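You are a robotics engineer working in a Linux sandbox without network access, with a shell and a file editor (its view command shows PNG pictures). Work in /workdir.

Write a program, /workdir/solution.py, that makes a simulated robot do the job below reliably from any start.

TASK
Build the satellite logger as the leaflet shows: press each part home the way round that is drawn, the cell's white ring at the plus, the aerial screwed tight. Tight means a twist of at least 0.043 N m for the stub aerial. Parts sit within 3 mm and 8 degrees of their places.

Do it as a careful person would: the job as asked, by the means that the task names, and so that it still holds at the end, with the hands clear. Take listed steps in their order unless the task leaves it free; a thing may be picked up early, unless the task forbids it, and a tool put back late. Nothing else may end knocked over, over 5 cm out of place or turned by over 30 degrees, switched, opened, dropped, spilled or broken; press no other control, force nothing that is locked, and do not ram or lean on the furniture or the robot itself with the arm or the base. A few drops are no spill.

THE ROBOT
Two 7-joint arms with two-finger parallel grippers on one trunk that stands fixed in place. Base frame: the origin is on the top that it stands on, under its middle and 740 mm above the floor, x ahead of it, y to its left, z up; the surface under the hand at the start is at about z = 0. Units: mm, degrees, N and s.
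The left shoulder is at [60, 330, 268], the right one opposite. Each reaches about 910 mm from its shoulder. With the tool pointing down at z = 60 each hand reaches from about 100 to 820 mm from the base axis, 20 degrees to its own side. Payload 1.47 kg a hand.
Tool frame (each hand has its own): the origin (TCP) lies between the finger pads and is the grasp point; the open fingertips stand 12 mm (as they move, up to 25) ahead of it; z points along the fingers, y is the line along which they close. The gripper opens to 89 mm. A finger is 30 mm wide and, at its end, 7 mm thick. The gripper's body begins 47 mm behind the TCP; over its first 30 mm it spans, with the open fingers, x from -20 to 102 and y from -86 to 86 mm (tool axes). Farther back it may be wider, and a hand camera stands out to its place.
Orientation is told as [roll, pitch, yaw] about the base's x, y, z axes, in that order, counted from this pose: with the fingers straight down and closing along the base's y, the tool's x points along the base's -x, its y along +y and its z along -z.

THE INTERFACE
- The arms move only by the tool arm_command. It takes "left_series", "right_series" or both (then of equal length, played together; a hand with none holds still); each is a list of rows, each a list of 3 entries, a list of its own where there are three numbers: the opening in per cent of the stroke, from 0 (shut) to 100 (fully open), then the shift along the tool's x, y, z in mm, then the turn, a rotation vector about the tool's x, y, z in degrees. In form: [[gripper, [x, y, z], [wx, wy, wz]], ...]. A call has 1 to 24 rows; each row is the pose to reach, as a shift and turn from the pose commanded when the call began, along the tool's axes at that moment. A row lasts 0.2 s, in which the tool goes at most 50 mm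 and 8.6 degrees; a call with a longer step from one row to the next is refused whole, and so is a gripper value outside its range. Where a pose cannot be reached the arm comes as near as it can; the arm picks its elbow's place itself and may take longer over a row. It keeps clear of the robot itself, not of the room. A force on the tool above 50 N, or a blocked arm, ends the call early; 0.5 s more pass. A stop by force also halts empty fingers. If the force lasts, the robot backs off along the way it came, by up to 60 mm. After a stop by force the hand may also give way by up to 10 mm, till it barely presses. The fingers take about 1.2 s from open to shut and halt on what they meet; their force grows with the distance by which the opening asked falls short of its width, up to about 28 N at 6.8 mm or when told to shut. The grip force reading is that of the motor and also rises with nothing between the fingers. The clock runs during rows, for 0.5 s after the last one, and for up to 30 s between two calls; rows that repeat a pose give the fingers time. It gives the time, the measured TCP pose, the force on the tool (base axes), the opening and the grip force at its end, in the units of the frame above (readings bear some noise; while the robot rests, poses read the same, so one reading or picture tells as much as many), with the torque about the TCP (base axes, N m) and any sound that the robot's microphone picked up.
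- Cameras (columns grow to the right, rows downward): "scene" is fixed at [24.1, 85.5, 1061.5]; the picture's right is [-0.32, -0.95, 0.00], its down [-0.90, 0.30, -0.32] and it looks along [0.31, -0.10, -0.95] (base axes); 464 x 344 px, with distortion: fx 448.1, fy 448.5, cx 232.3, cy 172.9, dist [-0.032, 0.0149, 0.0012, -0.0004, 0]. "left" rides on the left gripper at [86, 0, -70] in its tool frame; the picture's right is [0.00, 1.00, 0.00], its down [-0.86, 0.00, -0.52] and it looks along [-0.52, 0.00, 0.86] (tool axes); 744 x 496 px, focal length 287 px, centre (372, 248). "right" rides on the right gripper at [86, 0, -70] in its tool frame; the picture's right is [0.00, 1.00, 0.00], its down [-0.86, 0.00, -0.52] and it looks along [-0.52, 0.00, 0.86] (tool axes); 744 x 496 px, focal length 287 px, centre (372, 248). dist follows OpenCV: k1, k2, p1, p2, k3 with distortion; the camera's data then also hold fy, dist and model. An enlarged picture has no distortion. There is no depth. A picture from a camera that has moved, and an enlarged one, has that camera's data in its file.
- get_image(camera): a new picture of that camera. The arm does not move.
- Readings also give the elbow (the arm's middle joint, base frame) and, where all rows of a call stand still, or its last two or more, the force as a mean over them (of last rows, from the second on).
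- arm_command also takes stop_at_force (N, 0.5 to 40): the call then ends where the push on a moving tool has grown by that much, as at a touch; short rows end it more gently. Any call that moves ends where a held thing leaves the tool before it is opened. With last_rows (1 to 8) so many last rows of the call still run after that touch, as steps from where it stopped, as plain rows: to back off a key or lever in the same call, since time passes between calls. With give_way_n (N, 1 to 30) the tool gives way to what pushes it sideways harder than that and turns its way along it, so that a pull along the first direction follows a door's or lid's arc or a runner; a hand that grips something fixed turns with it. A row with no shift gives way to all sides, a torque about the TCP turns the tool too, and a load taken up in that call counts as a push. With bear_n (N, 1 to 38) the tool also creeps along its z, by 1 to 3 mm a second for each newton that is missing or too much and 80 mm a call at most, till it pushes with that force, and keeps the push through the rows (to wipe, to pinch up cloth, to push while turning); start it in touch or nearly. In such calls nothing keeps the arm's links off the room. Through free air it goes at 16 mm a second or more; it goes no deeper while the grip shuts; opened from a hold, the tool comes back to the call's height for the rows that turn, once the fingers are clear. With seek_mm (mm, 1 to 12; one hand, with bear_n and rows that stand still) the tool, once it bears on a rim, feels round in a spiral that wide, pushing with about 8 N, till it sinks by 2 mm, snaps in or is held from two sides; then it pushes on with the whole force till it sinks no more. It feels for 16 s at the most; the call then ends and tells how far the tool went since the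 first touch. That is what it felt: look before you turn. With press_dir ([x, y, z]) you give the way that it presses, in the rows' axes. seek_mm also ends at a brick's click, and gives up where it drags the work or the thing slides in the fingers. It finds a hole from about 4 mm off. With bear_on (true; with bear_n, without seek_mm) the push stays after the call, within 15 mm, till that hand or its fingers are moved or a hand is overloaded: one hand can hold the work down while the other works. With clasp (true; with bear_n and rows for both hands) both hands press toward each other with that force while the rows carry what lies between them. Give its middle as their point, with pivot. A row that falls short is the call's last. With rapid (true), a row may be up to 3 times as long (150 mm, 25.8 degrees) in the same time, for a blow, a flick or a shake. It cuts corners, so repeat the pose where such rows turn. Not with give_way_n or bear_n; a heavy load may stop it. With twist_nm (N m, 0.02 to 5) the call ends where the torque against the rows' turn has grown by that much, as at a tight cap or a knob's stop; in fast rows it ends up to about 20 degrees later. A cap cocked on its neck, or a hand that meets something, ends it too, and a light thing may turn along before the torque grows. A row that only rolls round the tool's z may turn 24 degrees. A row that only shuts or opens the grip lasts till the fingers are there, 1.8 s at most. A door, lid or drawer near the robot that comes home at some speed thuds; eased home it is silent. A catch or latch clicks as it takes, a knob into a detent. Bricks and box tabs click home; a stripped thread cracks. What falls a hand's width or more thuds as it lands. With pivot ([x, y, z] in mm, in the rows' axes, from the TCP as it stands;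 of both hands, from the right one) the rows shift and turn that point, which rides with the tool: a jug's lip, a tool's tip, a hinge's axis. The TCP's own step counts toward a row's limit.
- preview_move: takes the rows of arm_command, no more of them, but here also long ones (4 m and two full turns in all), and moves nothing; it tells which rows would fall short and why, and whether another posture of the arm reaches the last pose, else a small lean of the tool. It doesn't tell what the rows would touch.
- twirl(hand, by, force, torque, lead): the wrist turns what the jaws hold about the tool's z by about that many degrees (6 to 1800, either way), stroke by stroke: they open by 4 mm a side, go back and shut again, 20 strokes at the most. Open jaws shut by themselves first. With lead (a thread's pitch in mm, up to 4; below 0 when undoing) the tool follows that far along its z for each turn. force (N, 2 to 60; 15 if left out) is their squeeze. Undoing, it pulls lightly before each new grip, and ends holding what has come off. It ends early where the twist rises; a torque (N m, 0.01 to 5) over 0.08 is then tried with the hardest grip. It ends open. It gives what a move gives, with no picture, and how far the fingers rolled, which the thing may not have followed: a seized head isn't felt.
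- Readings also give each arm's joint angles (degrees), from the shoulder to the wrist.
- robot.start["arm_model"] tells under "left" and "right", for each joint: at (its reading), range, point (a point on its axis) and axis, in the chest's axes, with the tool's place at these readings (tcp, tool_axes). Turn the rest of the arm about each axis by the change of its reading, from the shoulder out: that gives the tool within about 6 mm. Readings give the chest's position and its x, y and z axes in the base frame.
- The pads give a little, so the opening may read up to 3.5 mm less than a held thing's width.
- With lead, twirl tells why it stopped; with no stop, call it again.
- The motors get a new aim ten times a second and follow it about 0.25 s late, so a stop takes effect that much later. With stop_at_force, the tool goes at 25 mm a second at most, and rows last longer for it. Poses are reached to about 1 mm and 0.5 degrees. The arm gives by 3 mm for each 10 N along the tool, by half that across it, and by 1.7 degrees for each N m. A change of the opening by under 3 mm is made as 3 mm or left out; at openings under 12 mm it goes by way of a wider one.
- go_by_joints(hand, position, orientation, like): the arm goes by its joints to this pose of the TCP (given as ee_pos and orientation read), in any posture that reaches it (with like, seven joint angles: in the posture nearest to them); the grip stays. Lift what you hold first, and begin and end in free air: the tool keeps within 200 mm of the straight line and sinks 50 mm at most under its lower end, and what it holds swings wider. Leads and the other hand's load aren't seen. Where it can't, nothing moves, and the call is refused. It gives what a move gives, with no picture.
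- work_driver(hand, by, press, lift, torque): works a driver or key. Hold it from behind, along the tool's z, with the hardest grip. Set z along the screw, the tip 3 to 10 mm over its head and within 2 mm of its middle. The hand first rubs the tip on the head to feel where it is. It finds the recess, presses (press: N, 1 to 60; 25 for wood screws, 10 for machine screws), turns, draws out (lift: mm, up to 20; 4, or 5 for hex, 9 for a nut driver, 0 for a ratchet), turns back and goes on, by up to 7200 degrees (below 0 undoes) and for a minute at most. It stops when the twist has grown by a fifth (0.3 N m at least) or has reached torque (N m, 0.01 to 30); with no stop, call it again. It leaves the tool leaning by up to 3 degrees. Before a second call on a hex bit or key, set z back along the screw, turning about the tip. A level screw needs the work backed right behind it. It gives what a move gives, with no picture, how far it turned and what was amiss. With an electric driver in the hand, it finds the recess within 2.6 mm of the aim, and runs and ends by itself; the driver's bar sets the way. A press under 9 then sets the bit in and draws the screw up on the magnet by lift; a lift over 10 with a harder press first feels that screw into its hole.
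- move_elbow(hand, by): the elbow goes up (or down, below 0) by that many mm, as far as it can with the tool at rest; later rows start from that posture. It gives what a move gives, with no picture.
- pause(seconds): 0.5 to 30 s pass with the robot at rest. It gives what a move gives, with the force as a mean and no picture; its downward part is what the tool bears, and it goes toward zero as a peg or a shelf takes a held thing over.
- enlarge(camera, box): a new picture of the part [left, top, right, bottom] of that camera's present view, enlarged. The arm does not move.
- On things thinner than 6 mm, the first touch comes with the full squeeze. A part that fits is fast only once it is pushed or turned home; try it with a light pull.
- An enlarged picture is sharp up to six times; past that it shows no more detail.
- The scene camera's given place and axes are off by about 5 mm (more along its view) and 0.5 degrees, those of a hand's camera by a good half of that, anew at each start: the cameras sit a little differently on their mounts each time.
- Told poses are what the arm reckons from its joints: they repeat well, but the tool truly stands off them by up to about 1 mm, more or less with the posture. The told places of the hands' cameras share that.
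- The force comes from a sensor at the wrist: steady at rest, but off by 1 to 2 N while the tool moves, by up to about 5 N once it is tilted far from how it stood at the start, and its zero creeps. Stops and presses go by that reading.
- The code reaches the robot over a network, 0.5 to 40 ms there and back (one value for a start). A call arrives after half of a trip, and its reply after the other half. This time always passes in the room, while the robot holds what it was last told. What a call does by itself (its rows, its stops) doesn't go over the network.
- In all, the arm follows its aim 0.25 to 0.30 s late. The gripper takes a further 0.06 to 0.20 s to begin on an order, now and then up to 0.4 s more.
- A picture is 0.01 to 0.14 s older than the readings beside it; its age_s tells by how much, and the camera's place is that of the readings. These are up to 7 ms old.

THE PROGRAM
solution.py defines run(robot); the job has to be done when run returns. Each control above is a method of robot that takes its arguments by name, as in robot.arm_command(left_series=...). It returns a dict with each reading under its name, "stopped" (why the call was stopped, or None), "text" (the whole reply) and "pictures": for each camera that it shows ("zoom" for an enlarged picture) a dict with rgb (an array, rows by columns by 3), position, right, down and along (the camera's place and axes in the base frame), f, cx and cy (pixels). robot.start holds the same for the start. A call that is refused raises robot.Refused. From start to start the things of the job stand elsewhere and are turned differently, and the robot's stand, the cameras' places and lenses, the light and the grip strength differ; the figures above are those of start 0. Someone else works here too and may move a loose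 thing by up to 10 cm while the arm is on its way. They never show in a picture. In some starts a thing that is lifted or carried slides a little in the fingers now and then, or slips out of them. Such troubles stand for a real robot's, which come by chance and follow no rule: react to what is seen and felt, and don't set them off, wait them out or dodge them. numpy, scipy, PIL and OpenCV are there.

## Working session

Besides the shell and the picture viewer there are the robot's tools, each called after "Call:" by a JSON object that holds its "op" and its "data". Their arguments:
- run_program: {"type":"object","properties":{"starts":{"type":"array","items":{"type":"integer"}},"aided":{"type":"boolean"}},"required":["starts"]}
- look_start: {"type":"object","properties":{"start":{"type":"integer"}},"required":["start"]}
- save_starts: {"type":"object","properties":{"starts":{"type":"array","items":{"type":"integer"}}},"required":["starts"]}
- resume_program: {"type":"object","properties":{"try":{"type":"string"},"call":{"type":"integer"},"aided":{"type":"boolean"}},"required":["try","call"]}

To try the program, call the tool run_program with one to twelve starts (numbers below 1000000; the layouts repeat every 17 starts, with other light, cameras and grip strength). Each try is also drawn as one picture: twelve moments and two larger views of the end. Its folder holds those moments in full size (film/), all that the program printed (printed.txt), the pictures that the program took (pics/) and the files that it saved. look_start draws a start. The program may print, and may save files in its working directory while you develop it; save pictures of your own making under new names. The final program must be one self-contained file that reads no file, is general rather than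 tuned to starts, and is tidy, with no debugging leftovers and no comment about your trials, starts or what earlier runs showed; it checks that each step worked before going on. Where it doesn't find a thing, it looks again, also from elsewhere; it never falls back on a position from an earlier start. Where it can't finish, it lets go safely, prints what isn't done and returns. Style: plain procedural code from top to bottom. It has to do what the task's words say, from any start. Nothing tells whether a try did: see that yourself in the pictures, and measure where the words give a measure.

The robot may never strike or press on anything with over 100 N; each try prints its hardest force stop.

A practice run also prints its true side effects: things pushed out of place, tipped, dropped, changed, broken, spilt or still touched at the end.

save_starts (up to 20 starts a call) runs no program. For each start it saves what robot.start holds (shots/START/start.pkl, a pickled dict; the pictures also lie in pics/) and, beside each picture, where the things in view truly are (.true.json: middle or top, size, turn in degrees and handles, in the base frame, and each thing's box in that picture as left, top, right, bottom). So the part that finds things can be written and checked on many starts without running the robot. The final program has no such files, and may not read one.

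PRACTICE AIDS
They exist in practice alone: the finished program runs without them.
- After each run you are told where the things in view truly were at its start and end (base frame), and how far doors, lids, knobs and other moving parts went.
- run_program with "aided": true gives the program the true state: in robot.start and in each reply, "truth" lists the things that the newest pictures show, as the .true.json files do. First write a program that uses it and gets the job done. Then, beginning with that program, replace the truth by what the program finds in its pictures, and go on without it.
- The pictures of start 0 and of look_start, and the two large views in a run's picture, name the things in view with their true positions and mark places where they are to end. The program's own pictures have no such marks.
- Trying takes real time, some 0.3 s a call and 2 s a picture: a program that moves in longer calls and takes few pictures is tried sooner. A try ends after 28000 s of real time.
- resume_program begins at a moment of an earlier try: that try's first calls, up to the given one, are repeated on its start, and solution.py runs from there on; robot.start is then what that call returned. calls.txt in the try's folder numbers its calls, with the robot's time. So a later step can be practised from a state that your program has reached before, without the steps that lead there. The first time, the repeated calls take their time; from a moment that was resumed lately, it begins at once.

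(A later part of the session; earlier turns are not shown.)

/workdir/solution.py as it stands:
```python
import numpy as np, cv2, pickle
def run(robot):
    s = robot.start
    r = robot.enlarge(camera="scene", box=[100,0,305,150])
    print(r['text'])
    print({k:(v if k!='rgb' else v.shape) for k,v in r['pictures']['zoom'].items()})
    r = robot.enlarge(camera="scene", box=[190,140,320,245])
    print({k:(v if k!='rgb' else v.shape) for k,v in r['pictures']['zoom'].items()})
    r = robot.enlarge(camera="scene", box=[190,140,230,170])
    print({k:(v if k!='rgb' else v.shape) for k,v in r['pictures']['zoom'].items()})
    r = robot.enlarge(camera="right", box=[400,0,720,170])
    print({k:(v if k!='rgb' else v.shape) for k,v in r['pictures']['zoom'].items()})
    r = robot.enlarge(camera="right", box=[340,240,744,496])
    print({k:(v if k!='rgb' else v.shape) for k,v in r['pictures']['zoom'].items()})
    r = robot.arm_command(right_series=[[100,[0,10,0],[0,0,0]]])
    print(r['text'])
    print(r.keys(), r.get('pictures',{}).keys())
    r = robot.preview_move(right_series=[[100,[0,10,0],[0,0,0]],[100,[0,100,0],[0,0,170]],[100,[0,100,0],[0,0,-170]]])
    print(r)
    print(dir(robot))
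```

Call:
{"op": "run_program", "data": {"starts": [0], "aided": true}}

```text
start 0: the program ran to its end; ended at 1 s after 7 calls; force stops 0; side effects: none; picture: runs/002_start0/film.png
truly, at the start (base frame, mm): carrier board middle [308.0, -68.0, 29.0], turned -90.0 degrees; logger controller middle [189.0, 85.0, 6.0], turned 179.0 degrees; logger display middle [253.0, 177.0, 18.0], turned -90.0 degrees; satellite receiver middle [202.0, 298.0, 16.0], turned -24.0 degrees; motion sensor middle [333.0, 107.0, 18.0], turned -90.0 degrees; memory module middle [149.0, -5.0, 6.0], turned -66.0 degrees; radio module middle [272.0, 291.0, 15.0], turned 1.0 degrees; charging module middle [363.0, -449.0, 14.0], turned 110.0 degrees; menu encoder middle [206.0, -354.0, 16.0], turned 129.0 degrees; screw terminal middle [447.0, -216.0, 15.0], turned -85.0 degrees; screw terminal middle [233.0, -256.0, 15.0], turned 12.0 degrees; menu knob middle [278.0, -327.0, 16.0], turned 32.0 degrees; stub aerial middle [323.0, -383.0, 36.0], turned -90.0 degrees; logger cell middle [367.0, -337.0, 17.0], turned -177.0 degrees; logger work board middle [338.0, -68.0, 9.0], turned -90.0 degrees; leaflet middle [608.0, -62.0, 133.0], turned -89.0 degrees
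truly, at the end (base frame, mm): carrier board middle [308.0, -68.0, 29.0], turned -90.0 degrees; logger controller middle [189.0, 85.0, 6.0], turned 179.0 degrees; logger display middle [253.0, 177.0, 18.0], turned -90.0 degrees; satellite receiver middle [202.0, 298.0, 16.0], turned -24.0 degrees; motion sensor middle [333.0, 107.0, 18.0], turned -90.0 degrees; memory module middle [149.0, -5.0, 6.0], turned -66.0 degrees; radio module middle [272.0, 291.0, 15.0], turned 1.0 degrees; charging module middle [363.0, -449.0, 14.0], turned 110.0 degrees; menu encoder middle [206.0, -354.0, 16.0], turned 129.0 degrees; screw terminal middle [447.0, -216.0, 15.0], turned -85.0 degrees; screw terminal middle [233.0, -256.0, 15.0], turned 12.0 degrees; menu knob middle [278.0, -327.0, 16.0], turned 32.0 degrees; stub aerial middle [323.0, -383.0, 36.0], turned -90.0 degrees; logger cell middle [367.0, -337.0, 17.0], turned -177.0 degrees; logger work board middle [338.0, -68.0, 9.0], turned -90.0 degrees; leaflet middle [608.0, -62.0, 133.0], turned -89.0 degrees
, 53.0, 12.0], 'yaw': 179.0, 'tilt': 0, 'foot_top_z': [0.0, 13.0]}, {'name': 'logger display', 'centre': [253.0, 177.0, 18.0], 'size': [35.0, 33.0, 11.0], 'yaw': -90.0, 'tilt': 0, 'foot_top_z': [12.0, 23.0]}, {'name': 'satellite receiver', 'centre': [202.0, 298.0, 16.0], 'size': [28.0, 34.0, 16.0], 'yaw': -24.0, 'tilt': 0, 'foot_top_z': [8.0, 24.0]}, {'name': 'motion sensor', 'centre': [333.0, 107.0, 18.0], 'size': [18.0, 22.0, 11.0], 'yaw': -90.0, 'tilt': 0, 'foot_top_z': [12.0, 23.0]}, {'name': 'memory module', 'centre': [149.0, -5.0, 6.0], 'size': [24.0, 30.0, 12.0], 'yaw': -66.0, 'tilt': 0, 'foot_top_z': [0.0, 12.0]}, {'name': 'radio module', 'centre': [272.0, 291.0, 15.0], 'size': [22.0, 32.0, 13.0], 'yaw': 1.0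, 'tilt': 0, 'foot_top_z': [8.0, 21.0]}, {'name': 'charging module', 'centre': [363.0, -449.0, 14.0], 'size': [20.0, 24.0, 13.0], 'yaw': 110.0, 'tilt': 0, 'foot_top_z': [8.0, 21.0]}, {'name': 'menu encoder', 'centre': [206.0, -354.0, 16.0], 'size': [22.0, 30.0, 31.0], 'yaw': 129.0, 'tilt': 112, 'foot_top_z': [0.0, 32.0]}, {'name': 'screw terminal', 'centre': [447.0, -216.0, 15.0], 'size': [17.0, 13.0, 20.0], 'yaw': -85.0, 'tilt': 90, 'foot_top_z': [8.0, 21.0]}, {'name': 'screw terminal', 'centre': [233.0, -256.0, 15.0], 'size': [17.0, 13.0, 20.0], 'yaw': 12.0, 'tilt': 90, 'foot_top_z': [8.0, 21.0]}, {'name': 'menu knob', 'centre': [278.0, -327.0, 16.0], 'size': [16.0, 16.0, 16.0], 'yaw': 32.0, 'tilt': 0, 'foot_top_z': [8.0, 24.0]}, {'name': 'stub aerial', 'centre': [323.0, -383.0, 36.0], 'size': [12.0, 12.0, 55.0], 'yaw': -90.0, 'tilt': 0, 'foot_top_z': [8.0, 63.0]}, {'name': 'logger cell', 'centre': [367.0, -337.0, 17.0], 'size': [65.0, 18.0, 18.0], 'yaw': -177.0, 'tilt': 0, 'foot_top_z': [8.0, 26.0]}, {'name': 'logger work board', 'centre': [338.0, -68.0, 9.0], 'size': [780.0, 280.0, 18.0], 'yaw': -90.0, 'tilt': 0, 'foot_top_z': [0.0, 18.0]}, {'name': 'leaflet', 'centre': [608.0, -62.0, 133.0], 'size': [420.0, 193.0, 265.0], 'yaw': -89.0, 'tilt': 0, 'foot_top_z': [0.0, 265.0]}], 'pictures': {}}
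['Refused', '__class__', '__delattr__', '__dict__', '__dir__', '__doc__', '__eq__', '__firstlineno__', '__format__', '__ge__', '__getattr__', '__getattribute__', '__getstate__', '__gt__', '__hash__', '__init__', '__init_subclass__', '__le__', '__lt__', '__module__', '__ne__', '__new__', '__reduce__', '__reduce_ex__', '__repr__', '__setattr__', '__sizeof__', '__static_attributes__', '__str__', '__subclasshook__', '__weakref__', '_answer', '_n', 'start']
```

```bash
cd /workdir; ls -R runs; cat runs/002_start0/calls.txt; cut -c1-900 runs/002_start0/printed.txt; grep -l -v size shots/*/pics/*.true.json | head; python3 -c "
import json
for i in range(17):
    for c in ['scene','left','right']:
        for t in json.load(open(f'shots/{i}/pics/000_{c}.true.json'))['things']:
            if 'size' not in t: print(i,c,t)
"
```

```text
runs:
002_start0

runs/002_start0:
calls.txt
film
film.png
pics
printed.txt
solution.py

runs/002_start0/film:
00_0s.png
01_0s.png
02_0s.png
03_0s.png
04_0s.png
05_0s.png
06_1s.png
07_1s.png
08_1s.png
09_1s.png
10_1s.png
11_1s.png

runs/002_start0/pics:
000_left.json
000_left.png
000_right.json
000_right.png
000_scene.json
000_scene.png
001_zoom.json
001_zoom.png
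002_zoom.json
002_zoom.png
003_zoom.json
003_zoom.png
004_zoom.json
004_zoom.png
005_zoom.json
005_zoom.png
1 0.1 s enlarge
2 0.1 s enlarge
3 0.1 s enlarge
4 0.1 s enlarge
5 0.1 s enlarge
6 0.9 s arm_command
7 0.9 s preview_move
2.25 times; it has an f, cx and cy of its own
{'position': array([  24.1,   85.5, 1061.5]), 'right': array([-0.3169, -0.9485,  0.    ]), 'down': array([-0.8975,  0.2999, -0.3235]), 'along': array([ 0.3068, -0.1025, -0.9462]), 'f': 1007.3, 'cx': 299.4, 'cy': 395.4, 'age_s': 0.047, 'rgb': (348, 464, 3)}
{'position': array([  24.1,   85.5, 1061.5]), 'right': array([-0.3169, -0.9485,  0.    ]), 'down': array([-0.8975,  0.2999, -0.3235]), 'along': array([ 0.3068, -0.1025, -0.9462]), 'f': 1484.9, 'cx': 156.3, 'cy': 109.0, 'age_s': 0.024, 'rgb': (348, 464, 3)}
{'position': array([  24.1,   85.5, 1061.5]), 'right': array([-0.3169, -0.9485,  0.    ]), 'down': array([-0.8975,  0.2999, -0.3235]), 'along': array([ 0.3068, -0.1025, -0.9462]), 'f': 5191.0, 'cx': 490.2, 'cy': 381.3, 'age_s': 0.044, 'rgb': (348, 464, 3)}
{'position': array([ 308.1, -241.7,  353.2]), 'right': array([-9.e-04,  1.e+00,  5.e-04]), 'down': array([8.559e-01, 5.000e-04, 5.171e-01]), 'along': array([ 0.5171,  0.001 , -0.8559]), 'f': 667.9, 'cx': -65.1, 'cy': 576.6, 'age_s': 0.041, 'rgb': (496, 744, 3)}
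{'position': array([ 308.1, -241.7,  353.2]), 'right': array([-8.e-04,  1.e+00,  5.e-04]), 'down': array([8.559e-01, 5.000e-04, 5.171e-01]), 'along': array([ 0.5171,  0.001 , -0.8559]), 'f': 529.0, 'cx': 58.9, 'cy': 39.3, 'age_s': 0.028, 'rgb': (496, 744, 3)}
t: 0.9
left_ee_pos: [424.7, 183.1, 271.8]
left_orientation: [0.0, -0.1, 0.0]
left_wrist_force: [-0.1, 0.0, 0.0]
left_wrist_torque: [0.0, -0.01, 0.0]
left_width: 88.8
left_grasp_force: 0.0
left_joint angles: [38.7, -16.8, -14.9, 126.3, -4.6, 69.9, -154.1]
left_elbow: [39.9, 363.0, 562.8]
right_ee_pos: [395.7, -231.6, 283.5]
right_orientation: [0.0, -0.1, 0.0]
right_wrist_force: [0.0, 0.1, -0.1]
right_wrist_torque: [-0.02, -0.01, 0.0]
right_width: 88.8
right_grasp_force: 0.1
right_joint angles: [75.9, -39.5, -45.5, 130.5, -27.5, 80.7, -137.5]
right_elbow: [58.0, -492.9, 517.0]
right joints allow a turn about the tool's z of: [360.0, -80.0]
chest position: [0.1, 0.1, 268.0]
chest axes: [[1.0, 0.0, 0.0], [0.0, 1.0, 0.0], [0.0, 0.0, 1.0]]
dict_keys(['stopped', 'text', 't', 'left_ee_pos', 'left_orientation', 'left_wrist_force', 'left_wrist_torque', 'left_width', 'left_grasp_force', 'left_joint angles', 'left_elbow', 'right_ee_pos', 'right_orientation', 'right_wrist_force', 'right_wrist_torque', 'right_width', 'right_grasp_force', 'right_joint angles', 'right_elbow', "right joints allow a turn about the tool's z of", 'chest position', 'chest axes', 'truth', 'pictures']) dict_keys([])
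{'stopped': None, 'text': 'right hand would fall short: row 3 (row 3: joint 7 at its end (1 is at the shoulder); short by 0.0 mm and 76.0 degrees; another posture of the arm reaches the last pose)', 'right hand would fall short': 'row 3 (row 3: joint 7 at its end (1 is at the shoulder); short by 0.0 mm and 76.0 degrees; another posture of the arm reaches the last pose)', 'truth': [{'name': 'carrier board', 'centre': [308.0, -68.0, 29.0], 'size': [264.0, 170.0, 43.0], 'yaw': -90.0, 'tilt': 0, 'foot_top_z': [8.0, 51.0]}, {'name': 'logger controller', 'centre': [189.0, 85.0, 6.0], 'size': [21.0, 53.0, 12.0], 'yaw': 179.0, 'tilt': 0, 'foot_top_z': [0.0, 13.0]}, {'name': 'logger display', 'centre': [253.0, 177.0, 18.0], 'size': [35.0, 33.0, 11.0], 'yaw': -90.0, 'tilt': 0, 'foot_top_z': [12.0, 23.0]}, {'name': 'satellite receiver', 'centre': [202.0, 298.0, 16.0], 'size': [28.0, 34.0, 16.0], 'y
['Refused', '__class__', '__delattr__', '__dict__', '__dir__', '__doc__', '__eq__', '__firstlineno__', '__format__', '__ge__', '__getattr__', '__getattribute__', '__getstate__', '__gt__', '__hash__', '__init__', '__init_subclass__', '__le__', '__lt__', '__module__', '__ne__', '__new__', '__reduce__', '__reduce_ex__', '__repr__', '__setattr__', '__sizeof__', '__static_attributes__', '__str__', '__subclasshook__', '__weakref__', '_answer', '_n', 'start']
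7 scene {'name': 'blue work t-shirt', 'centre': [351.0, -677.0, 44.0], 'corners': [[203.0, -612.0, 7.0], [250.0, -761.0, 2.0], [426.0, -740.0, 61.0], [421.0, -586.0, 3.0]], 'top_z': 144.0, 'own_corners': [[342.0, -583.0, 3.0], [370.0, -688.0, 2.0], [221.0, -596.0, 12.0], [410.0, -608.0, 1.0]], 'lies_open': 0.12, 'neck': [318.0, -787.0, 5.0], 'box': [417, 159, 467, 251]}
7 left {'name': 'blue work t-shirt', 'centre': [351.0, -677.0, 44.0], 'corners': [[203.0, -612.0, 7.0], [250.0, -761.0, 2.0], [426.0, -740.0, 61.0], [421.0, -586.0, 3.0]], 'top_z': 144.0, 'own_corners': [[342.0, -583.0, 3.0], [370.0, -688.0, 2.0], [221.0, -596.0, 12.0], [410.0, -608.0, 1.0]], 'lies_open': 0.12, 'neck': [318.0, -787.0, 5.0]}
7 right {'name': 'blue work t-shirt', 'centre': [351.0, -677.0, 44.0], 'corners': [[203.0, -612.0, 7.0], [250.0, -761.0, 2.0], [426.0, -740.0, 61.0], [421.0, -586.0, 3.0]], 'top_z': 144.0, 'own_corners': [[342.0, -583.0, 3.0], [370.0, -688.0, 2.0], [221.0, -596.0, 12.0], [410.0, -608.0, 1.0]], 'lies_open': 0.12, 'neck': [318.0, -787.0, 5.0], 'box': [329, 206, 462, 373]}
14 scene {'name': 'blue work t-shirt', 'centre': [351.0, -677.0, 44.0], 'corners': [[203.0, -612.0, 7.0], [250.0, -761.0, 2.0], [426.0, -740.0, 61.0], [421.0, -586.0, 3.0]], 'top_z': 144.0, 'own_corners': [[342.0, -583.0, 3.0], [370.0, -688.0, 2.0], [221.0, -596.0, 12.0], [410.0, -608.0, 1.0]], 'lies_open': 0.12, 'neck': [318.0, -787.0, 5.0], 'box': [387, 131, 440, 167]}
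14 left {'name': 'blue work t-shirt', 'centre': [351.0, -677.0, 44.0], 'corners': [[203.0, -612.0, 7.0], [250.0, -761.0, 2.0], [426.0, -740.0, 61.0], [421.0, -586.0, 3.0]], 'top_z': 144.0, 'own_corners': [[342.0, -583.0, 3.0], [370.0, -688.0, 2.0], [221.0, -596.0, 12.0], [410.0, -608.0, 1.0]], 'lies_open': 0.12, 'neck': [318.0, -787.0, 5.0]}
14 right {'name': 'blue work t-shirt', 'centre': [351.0, -677.0, 44.0], 'corners': [[203.0, -612.0, 7.0], [250.0, -761.0, 2.0], [426.0, -740.0, 61.0], [421.0, -586.0, 3.0]], 'top_z': 144.0, 'own_corners': [[342.0, -583.0, 3.0], [370.0, -688.0, 2.0], [221.0, -596.0, 12.0], [410.0, -608.0, 1.0]], 'lies_open': 0.12, 'neck': [318.0, -787.0, 5.0], 'box': [91, 0, 323, 190]}
```

```bash
cd /workdir; mkdir -p dev; cat > dev/base.py <<'EOF'
import numpy as np, cv2, pickle, json
from scipy.spatial.transform import Rotation as Rot

R0 = np.diag([-1.0, 1.0, -1.0])
class S: pass
def init(robot):
    S.robot = robot; S.last = dict(robot.start); S.grip = {'left':100,'right':100}; S.n=0
def rpy(r,p,y): return Rot.from_euler('xyz',[r,p,y],degrees=True).as_matrix() @ R0
def pose(h):
    return np.array(S.last[h+'_ee_pos'],float), rpy(*S.last[h+'_orientation'])
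def call(name, **kw):
    r = getattr(S.robot,name)(**kw)
    S.last.update({k:v for k,v in r.items()})
    return r
def rows_to(h,p,R,grip=None,step=40,ang=8):
    p0,Ra = pose(h)
    d = Ra.T@(np.array(p,float)-p0); w = Rot.from_matrix(Ra.T@R).as_rotvec(degrees=True)
    n = int(max(1,np.ceil(np.linalg.norm(d)/step),np.ceil(np.linalg.norm(w)/ang)))
    g = S.grip[h] if grip is None else grip
    S.grip[h]=g
    return [[g,(d*k/n).tolist(),(w*k/n).tolist()] for k in range(1,n+1)]
def move(h,p,R=None,grip=None,step=40,ang=8,**kw):
    if R is None: R=pose(h)[1]
    while True:
        rows = rows_to(h,p,R,grip,step,ang)
        r = call('arm_command',**{h+'_series':rows[:24]},**kw)
        if len(rows)<=24 or r['stopped']: break
    if r['stopped']: print('stopped',r['stopped'])
    return r
def look(c): return call('get_image',camera=c)['pictures'][c]
def zoom(c,box): return call('enlarge',camera=c,box=[int(b) for b in box])['pictures']['zoom']
def proj(c,P):
    d=np.asarray(P,float)-c['position']; z=d@c['along']
    return np.stack([c['cx']+c['f']*(d@c['right'])/z, c['cy']+c['f']*(d@c['down'])/z],-1)
def truth(name): return [t for t in S.last['truth'] if t['name']==name]
EOF
cat > dev/leaf.py <<'EOF'
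def run(robot):
    init(robot)
    lf = [t for t in robot.start['truth'] if t['name']=='leaflet'][0]
    c = np.array(lf['centre'])
    R = rpy(0,-40,0)
    up = np.array([193,0,265.])/np.hypot(193,265)
    for h,dy in (('left',105),('right',-105)):
        p = np.array([440,c[1]+dy,285])
        move(h,p,R)
        im = look(h)
        ys = (157,52) if h=='left' else (-52,-157)
        for v in (90,-5,-105):
            for y in ys:
                q = proj(im, c+up*v+[0,y,0])
                print(h,v,y,q)
                zoom(h,[max(0,q[0]-90),max(0,q[1]-70),q[0]+90,q[1]+70])
        move(h,p+[-50,dy*2,0],R)
EOF
cat dev/base.py dev/leaf.py > solution.py
```

```text
(no output)
```

Call:
{"op": "run_program", "data": {"starts": [0], "aided": true}}

```text
start 0: the program ran to its end; ended at 8 s after 18 calls; force stops 0; side effects: none; picture: runs/003_start0/film.png
truly, at the start (base frame, mm): carrier board middle [308.0, -68.0, 29.0], turned -90.0 degrees; logger controller middle [189.0, 85.0, 6.0], turned 179.0 degrees; logger display middle [253.0, 177.0, 18.0], turned -90.0 degrees; satellite receiver middle [202.0, 298.0, 16.0], turned -24.0 degrees; motion sensor middle [333.0, 107.0, 18.0], turned -90.0 degrees; memory module middle [149.0, -5.0, 6.0], turned -66.0 degrees; radio module middle [272.0, 291.0, 15.0], turned 1.0 degrees; charging module middle [363.0, -449.0, 14.0], turned 110.0 degrees; menu encoder middle [206.0, -354.0, 16.0], turned 129.0 degrees; screw terminal middle [447.0, -216.0, 15.0], turned -85.0 degrees; screw terminal middle [233.0, -256.0, 15.0], turned 12.0 degrees; menu knob middle [278.0, -327.0, 16.0], turned 32.0 degrees; stub aerial middle [323.0, -383.0, 36.0], turned -90.0 degrees; logger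 cell middle [367.0, -337.0, 17.0], turned -177.0 degrees; logger work board middle [338.0, -68.0, 9.0], turned -90.0 degrees; leaflet middle [608.0, -62.0, 133.0], turned -89.0 degrees
truly, at the end (base frame, mm): carrier board middle [308.0, -68.0, 29.0], turned -90.0 degrees; logger controller middle [189.0, 85.0, 6.0], turned 179.0 degrees; logger display middle [253.0, 177.0, 18.0], turned -90.0 degrees; satellite receiver middle [202.0, 298.0, 16.0], turned -24.0 degrees; motion sensor middle [333.0, 107.0, 18.0], turned -90.0 degrees; memory module middle [149.0, -5.0, 6.0], turned -66.0 degrees; radio module middle [272.0, 291.0, 15.0], turned 1.0 degrees; charging module middle [363.0, -449.0, 14.0], turned 110.0 degrees; menu encoder middle [206.0, -354.0, 16.0], turned 129.0 degrees; screw terminal middle [447.0, -216.0, 15.0], turned -85.0 degrees; screw terminal middle [233.0, -256.0, 15.0], turned 12.0 degrees; menu knob middle [278.0, -327.0, 16.0], turned 32.0 degrees; stub aerial middle [323.0, -383.0, 36.0], turned -90.0 degrees; logger cell middle [367.0, -337.0, 17.0], turned -177.0 degrees; blue work t-shirt middle [351.0, -577.0, 44.0], its own corners (two of the hem, then the upper outer ends) [[343.0, -483.0, 3.0], [370.0, -588.0, 2.0], [222.0, -496.0, 12.0], [410.0, -508.0, 1.0]], the middle of its top edge [319.0, -687.0, 5.0], 12% lying open; logger work board middle [338.0, -68.0, 9.0], turned -90.0 degrees
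left 90 157 [416.27458925 277.64594918]
left 90 52 [327.15593987 277.73197889]
left -5 157 [420.27543779 196.36240994]
left -5 52 [323.06519202 196.41223634]
left -105 157 [425.35442011  93.17488503]
left -105 52 [317.87155353  93.16819382]
right 90 -52 [416.6731318  278.70546965]
right 90 -157 [327.70511111 278.45144759]
right -5 -52 [420.92625168 197.59074522]
right -5 -157 [324.11356154 197.25142375]
right -105 -52 [426.29605237  95.17888851]
right -105 -157 [319.5783858   94.71730258]
```

```bash
cd /workdir; ls runs/003_start0/pics/*.png; python3 -c "
import cv2,glob,numpy as np
f=sorted(glob.glob('runs/003_start0/pics/*_zoom.png'))
I=[cv2.imread(x)[::-1,::-1] for x in f]
cv2.imwrite('tmp/a.png',np.vstack([np.hstack([I[0],I[1]]),np.hstack([I[6],I[7]])]))
cv2.imwrite('tmp/b.png',np.vstack([np.hstack([I[2],I[3]]),np.hstack([I[8],I[9]])]))
cv2.imwrite('tmp/c.png',np.vstack([np.hstack([I[4],I[5]]),np.hstack([I[10],I[11]])]))
"
```

```text
runs/003_start0/pics/000_left.png
runs/003_start0/pics/000_right.png
runs/003_start0/pics/000_scene.png
runs/003_start0/pics/002_left.png
runs/003_start0/pics/003_zoom.png
runs/003_start0/pics/004_zoom.png
runs/003_start0/pics/005_zoom.png
runs/003_start0/pics/006_zoom.png
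runs/003_start0/pics/007_zoom.png
runs/003_start0/pics/008_zoom.png
runs/003_start0/pics/012_right.png
runs/003_start0/pics/013_zoom.png
runs/003_start0/pics/014_zoom.png
runs/003_start0/pics/015_zoom.png
runs/003_start0/pics/016_zoom.png
runs/003_start0/pics/017_zoom.png
runs/003_start0/pics/018_zoom.png
```

View /workdir/tmp/a.png

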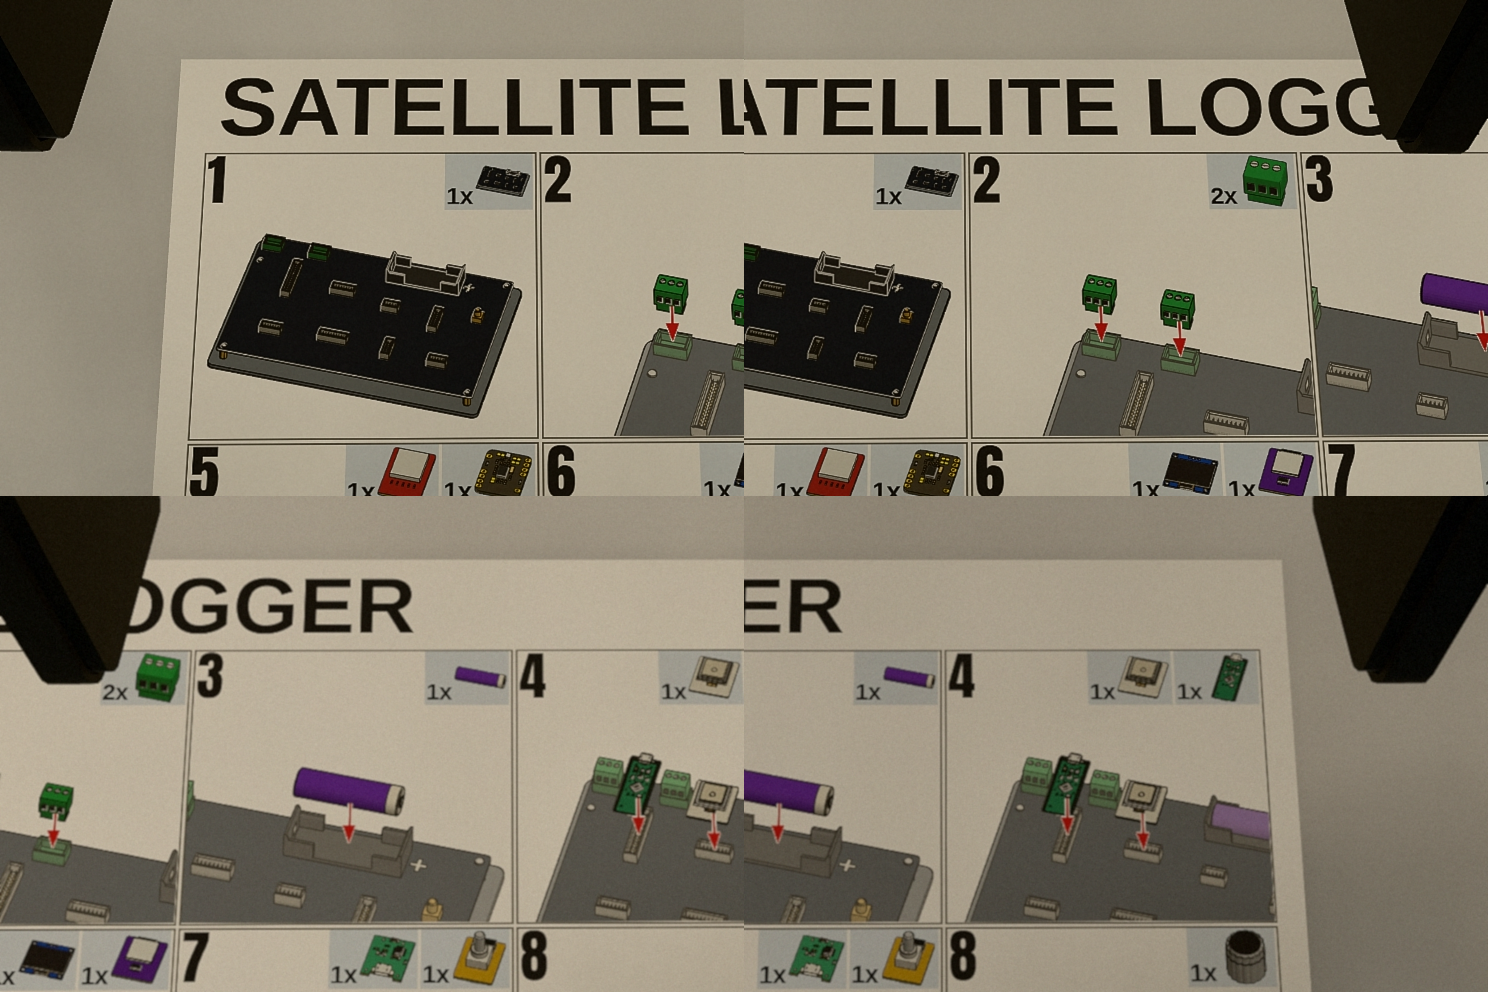

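View /workdir/tmp/b.png

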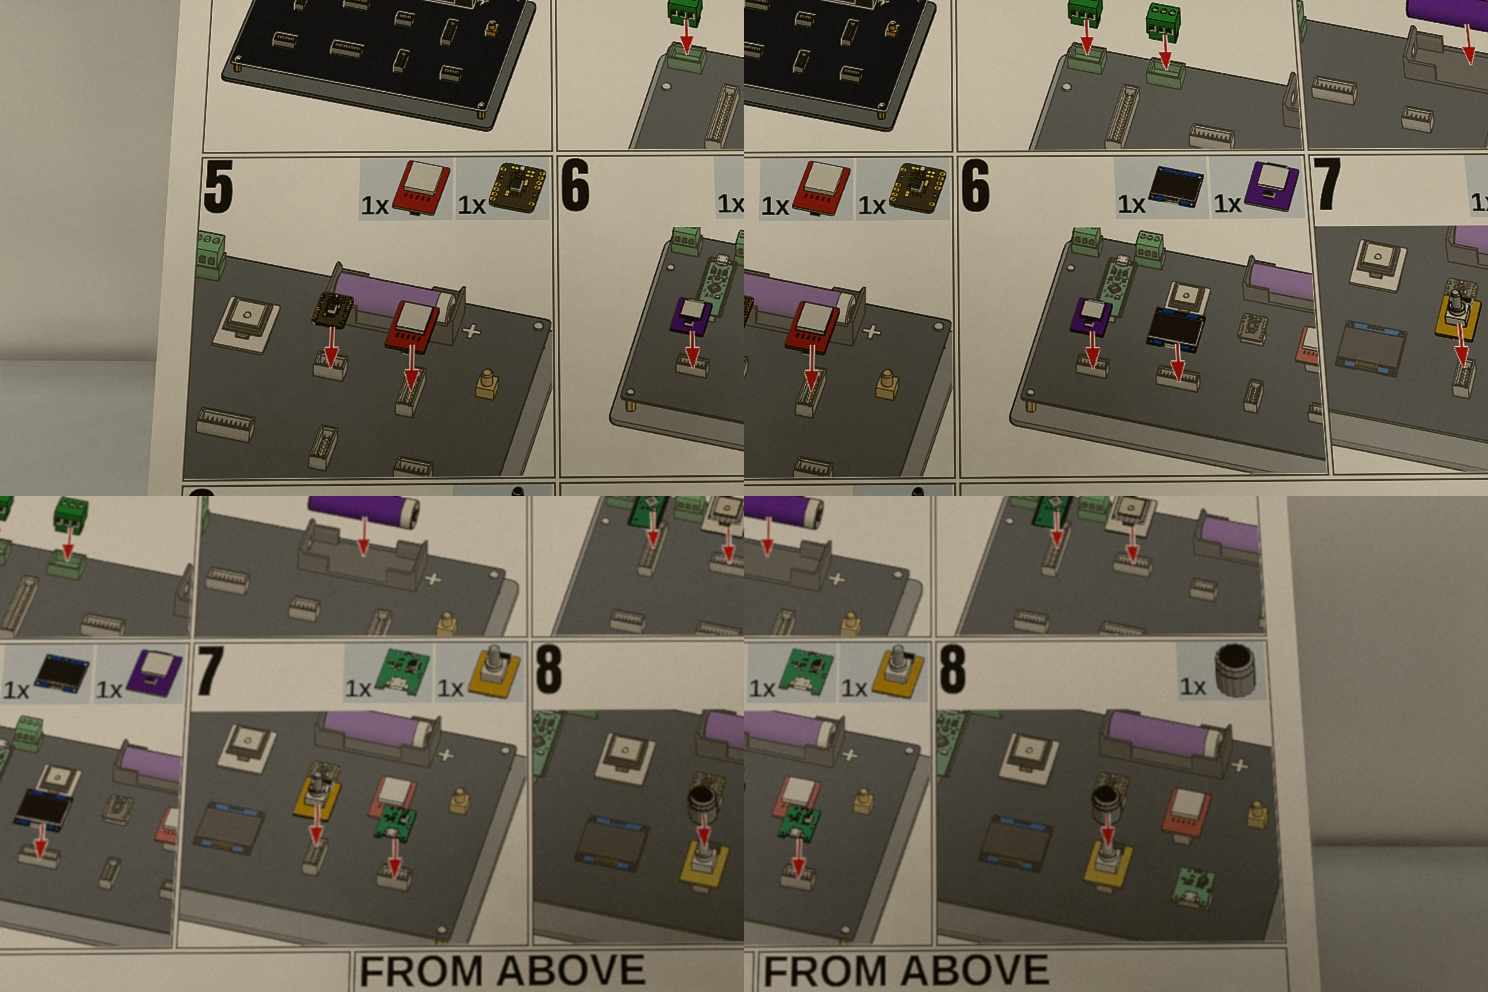

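View /workdir/tmp/c.png

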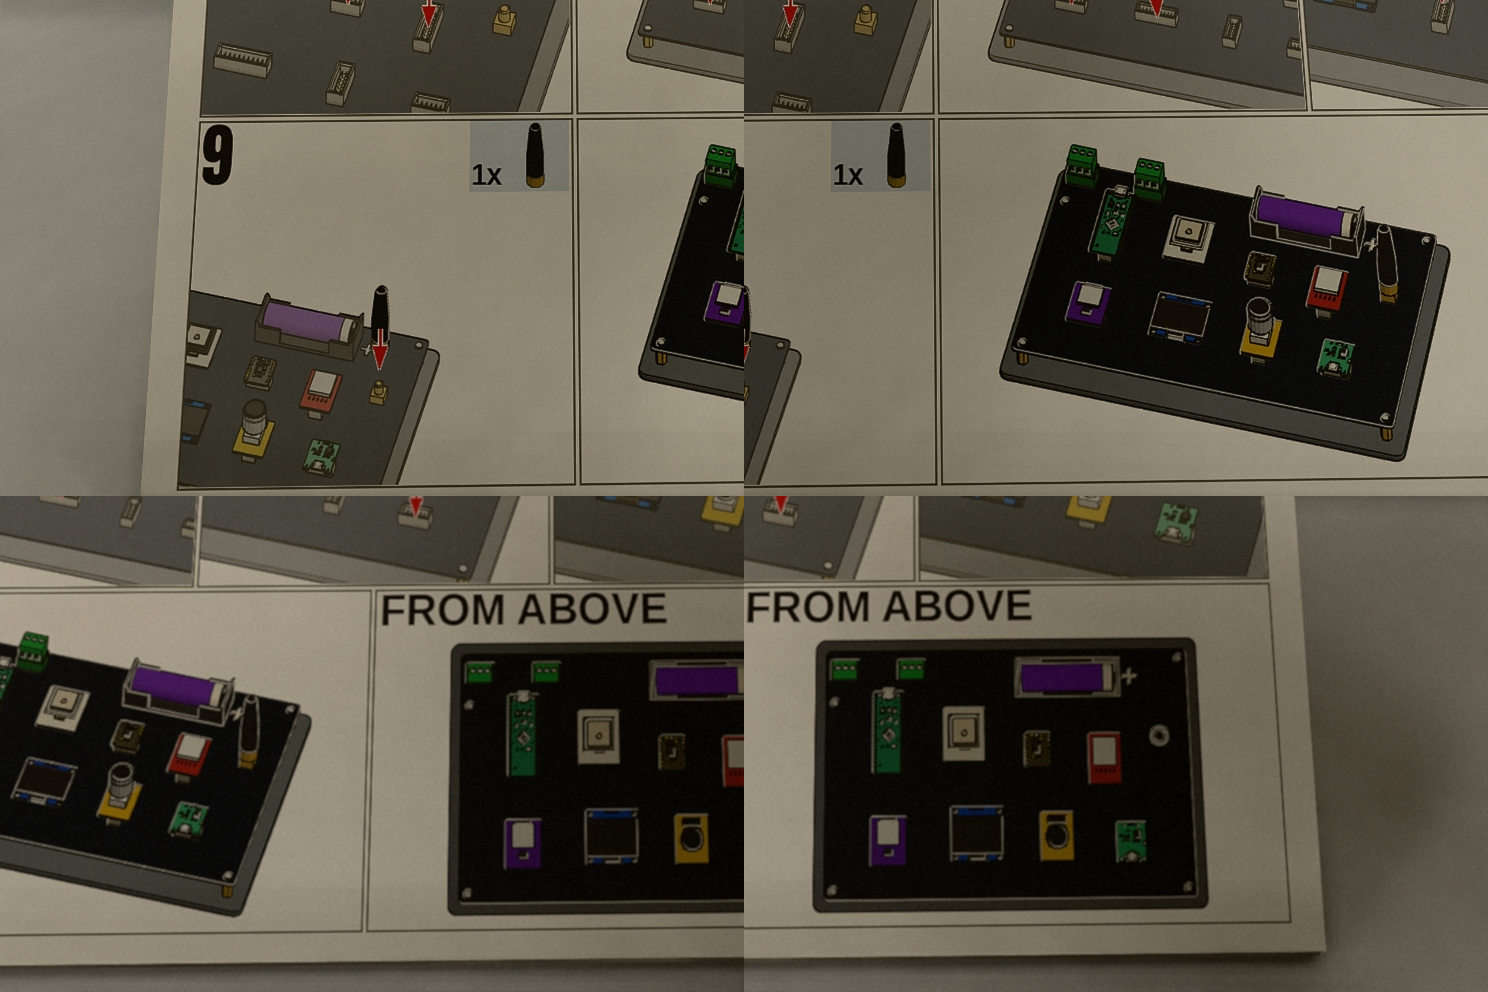

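```bash
cd /workdir; cat >> dev/base.py <<'EOF'
def zoom_at(h,P,mm=40):
    p,R = pose(h)
    c = dict(position=p+R@np.array([86,0,-70.]), right=R[:,1], down=R@np.array([-0.857,0,-0.515]), along=R@np.array([-0.515,0,0.857]), f=287.3,cx=372,cy=248)
    q = proj(c,P); z=(np.array(P)-c['position'])@c['along']
    hh = max(mm*287/z, 41); w=hh*1.5
    x0=np.clip(q[0]-w,0,744-2*w); y0=np.clip(q[1]-hh,0,496-2*hh)
    return zoom(h,[x0,y0,x0+2*w,y0+2*hh])
EOF
cat > dev/close.py <<'EOF'
def run(robot):
    init(robot)
    T = robot.start['truth']
    out=[]
    for h in ('left','right'):
      for t in T:
        if t['name'] in ('leaflet','logger work board','carrier board') or 'size' not in t: continue
        c=np.array(t['centre'])
        if (c[1]>-68)!=(h=='left'): continue
        for dx in (86,-10):
            z = 110 if h=='right' else 90
            p=c+[dx,0,0]; p[2]=z
            if p[0]>490: p[0]=490
            move(h,p,rpy(0,0,0))
            im=zoom_at(h,c,25 if max(t['size'])<50 else 36)
            out.append((t['name'],im))
      if h=='left': move(h,[350,300,250])
    pickle.dump(out,open('close.pkl','wb'))
EOF
cat dev/base.py dev/close.py > solution.py
```

```text
(no output)
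```

Call:
{"op": "run_program", "data": {"starts": [0], "aided": true}}

```text
start 0: the program ran to its end; ended at 44 s after 53 calls; force stops 0; side effects: none; picture: runs/004_start0/film.png
truly, at the start (base frame, mm): carrier board middle [308.0, -68.0, 29.0], turned -90.0 degrees; logger controller middle [189.0, 85.0, 6.0], turned 179.0 degrees; logger display middle [253.0, 177.0, 18.0], turned -90.0 degrees; satellite receiver middle [202.0, 298.0, 16.0], turned -24.0 degrees; motion sensor middle [333.0, 107.0, 18.0], turned -90.0 degrees; memory module middle [149.0, -5.0, 6.0], turned -66.0 degrees; radio module middle [272.0, 291.0, 15.0], turned 1.0 degrees; charging module middle [363.0, -449.0, 14.0], turned 110.0 degrees; menu encoder middle [206.0, -354.0, 16.0], turned 129.0 degrees; screw terminal middle [447.0, -216.0, 15.0], turned -85.0 degrees; screw terminal middle [233.0, -256.0, 15.0], turned 12.0 degrees; menu knob middle [278.0, -327.0, 16.0], turned 32.0 degrees; stub aerial middle [323.0, -383.0, 36.0], turned -90.0 degrees; logger cell middle [367.0, -337.0, 17.0], turned -177.0 degrees; logger work board middle [338.0, -68.0, 9.0], turned -90.0 degrees; leaflet middle [608.0, -62.0, 133.0], turned -89.0 degrees
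truly, at the end (base frame, mm): carrier board middle [308.0, -68.0, 29.0], turned -90.0 degrees; logger controller middle [189.0, 85.0, 6.0], turned 179.0 degrees; logger display middle [253.0, 177.0, 18.0], turned -90.0 degrees; satellite receiver middle [202.0, 298.0, 16.0], turned -24.0 degrees; motion sensor middle [333.0, 107.0, 18.0], turned -90.0 degrees; memory module middle [149.0, -5.0, 6.0], turned -66.0 degrees; radio module middle [272.0, 291.0, 15.0], turned 1.0 degrees; charging module middle [363.0, -449.0, 14.0], turned 110.0 degrees; menu encoder middle [206.0, -354.0, 16.0], turned 129.0 degrees; screw terminal middle [447.0, -216.0, 15.0], turned -85.0 degrees; screw terminal middle [233.0, -256.0, 15.0], turned 12.0 degrees; menu knob middle [278.0, -327.0, 16.0], turned 32.0 degrees; stub aerial middle [323.0, -383.0, 36.0], turned -90.0 degrees; logger cell middle [367.0, -337.0, 17.0], turned -177.0 degrees; blue work t-shirt middle [346.0, -576.0, 42.0], its own corners (two of the hem, then the upper outer ends) [[340.0, -482.0, 3.0], [370.0, -587.0, 2.0], [218.0, -501.0, 13.0], [410.0, -504.0, 1.0]], the middle of its top edge [319.0, -688.0, 4.0], 12% lying open; logger work board middle [338.0, -68.0, 9.0], turned -90.0 degrees
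```

```bash
cd /workdir; cat > dev/sheet.py <<'EOF'
import cv2,numpy as np
def sheet(ims,path,cols=4,size=None,labels=None,rgb=True):
    out=[]
    for i,im in enumerate(ims):
        im=np.ascontiguousarray(im)
        if im.ndim==2: im=np.dstack([im]*3)
        if rgb: im=np.ascontiguousarray(im[...,::-1])
        if size: im=cv2.resize(im,size,interpolation=cv2.INTER_AREA)
        if labels: cv2.putText(im,str(labels[i]),(3,14),0,0.45,(0,255,255),1)
        out.append(im)
    while len(out)%cols: out.append(np.zeros_like(out[0]))
    cv2.imwrite(path,np.vstack([np.hstack(out[i:i+cols]) for i in range(0,len(out),cols)]))
EOF
ls runs/004_start0; python3 -c "
import sys; sys.path.insert(0,'dev')
from sheet import *; import pickle
o=pickle.load(open('runs/004_start0/close.pkl','rb'))
I=[x[1]['rgb'][:,124:620] for x in o]; L=[x[0] for x in o]
sheet(I[:12],'tmp/a.png',4,(400,400),L[:12]); sheet(I[12:],'tmp/b.png',4,(400,400),L[12:])
"
```

```text
calls.txt
close.pkl
film
film.png
pics
printed.txt
solution.py
```

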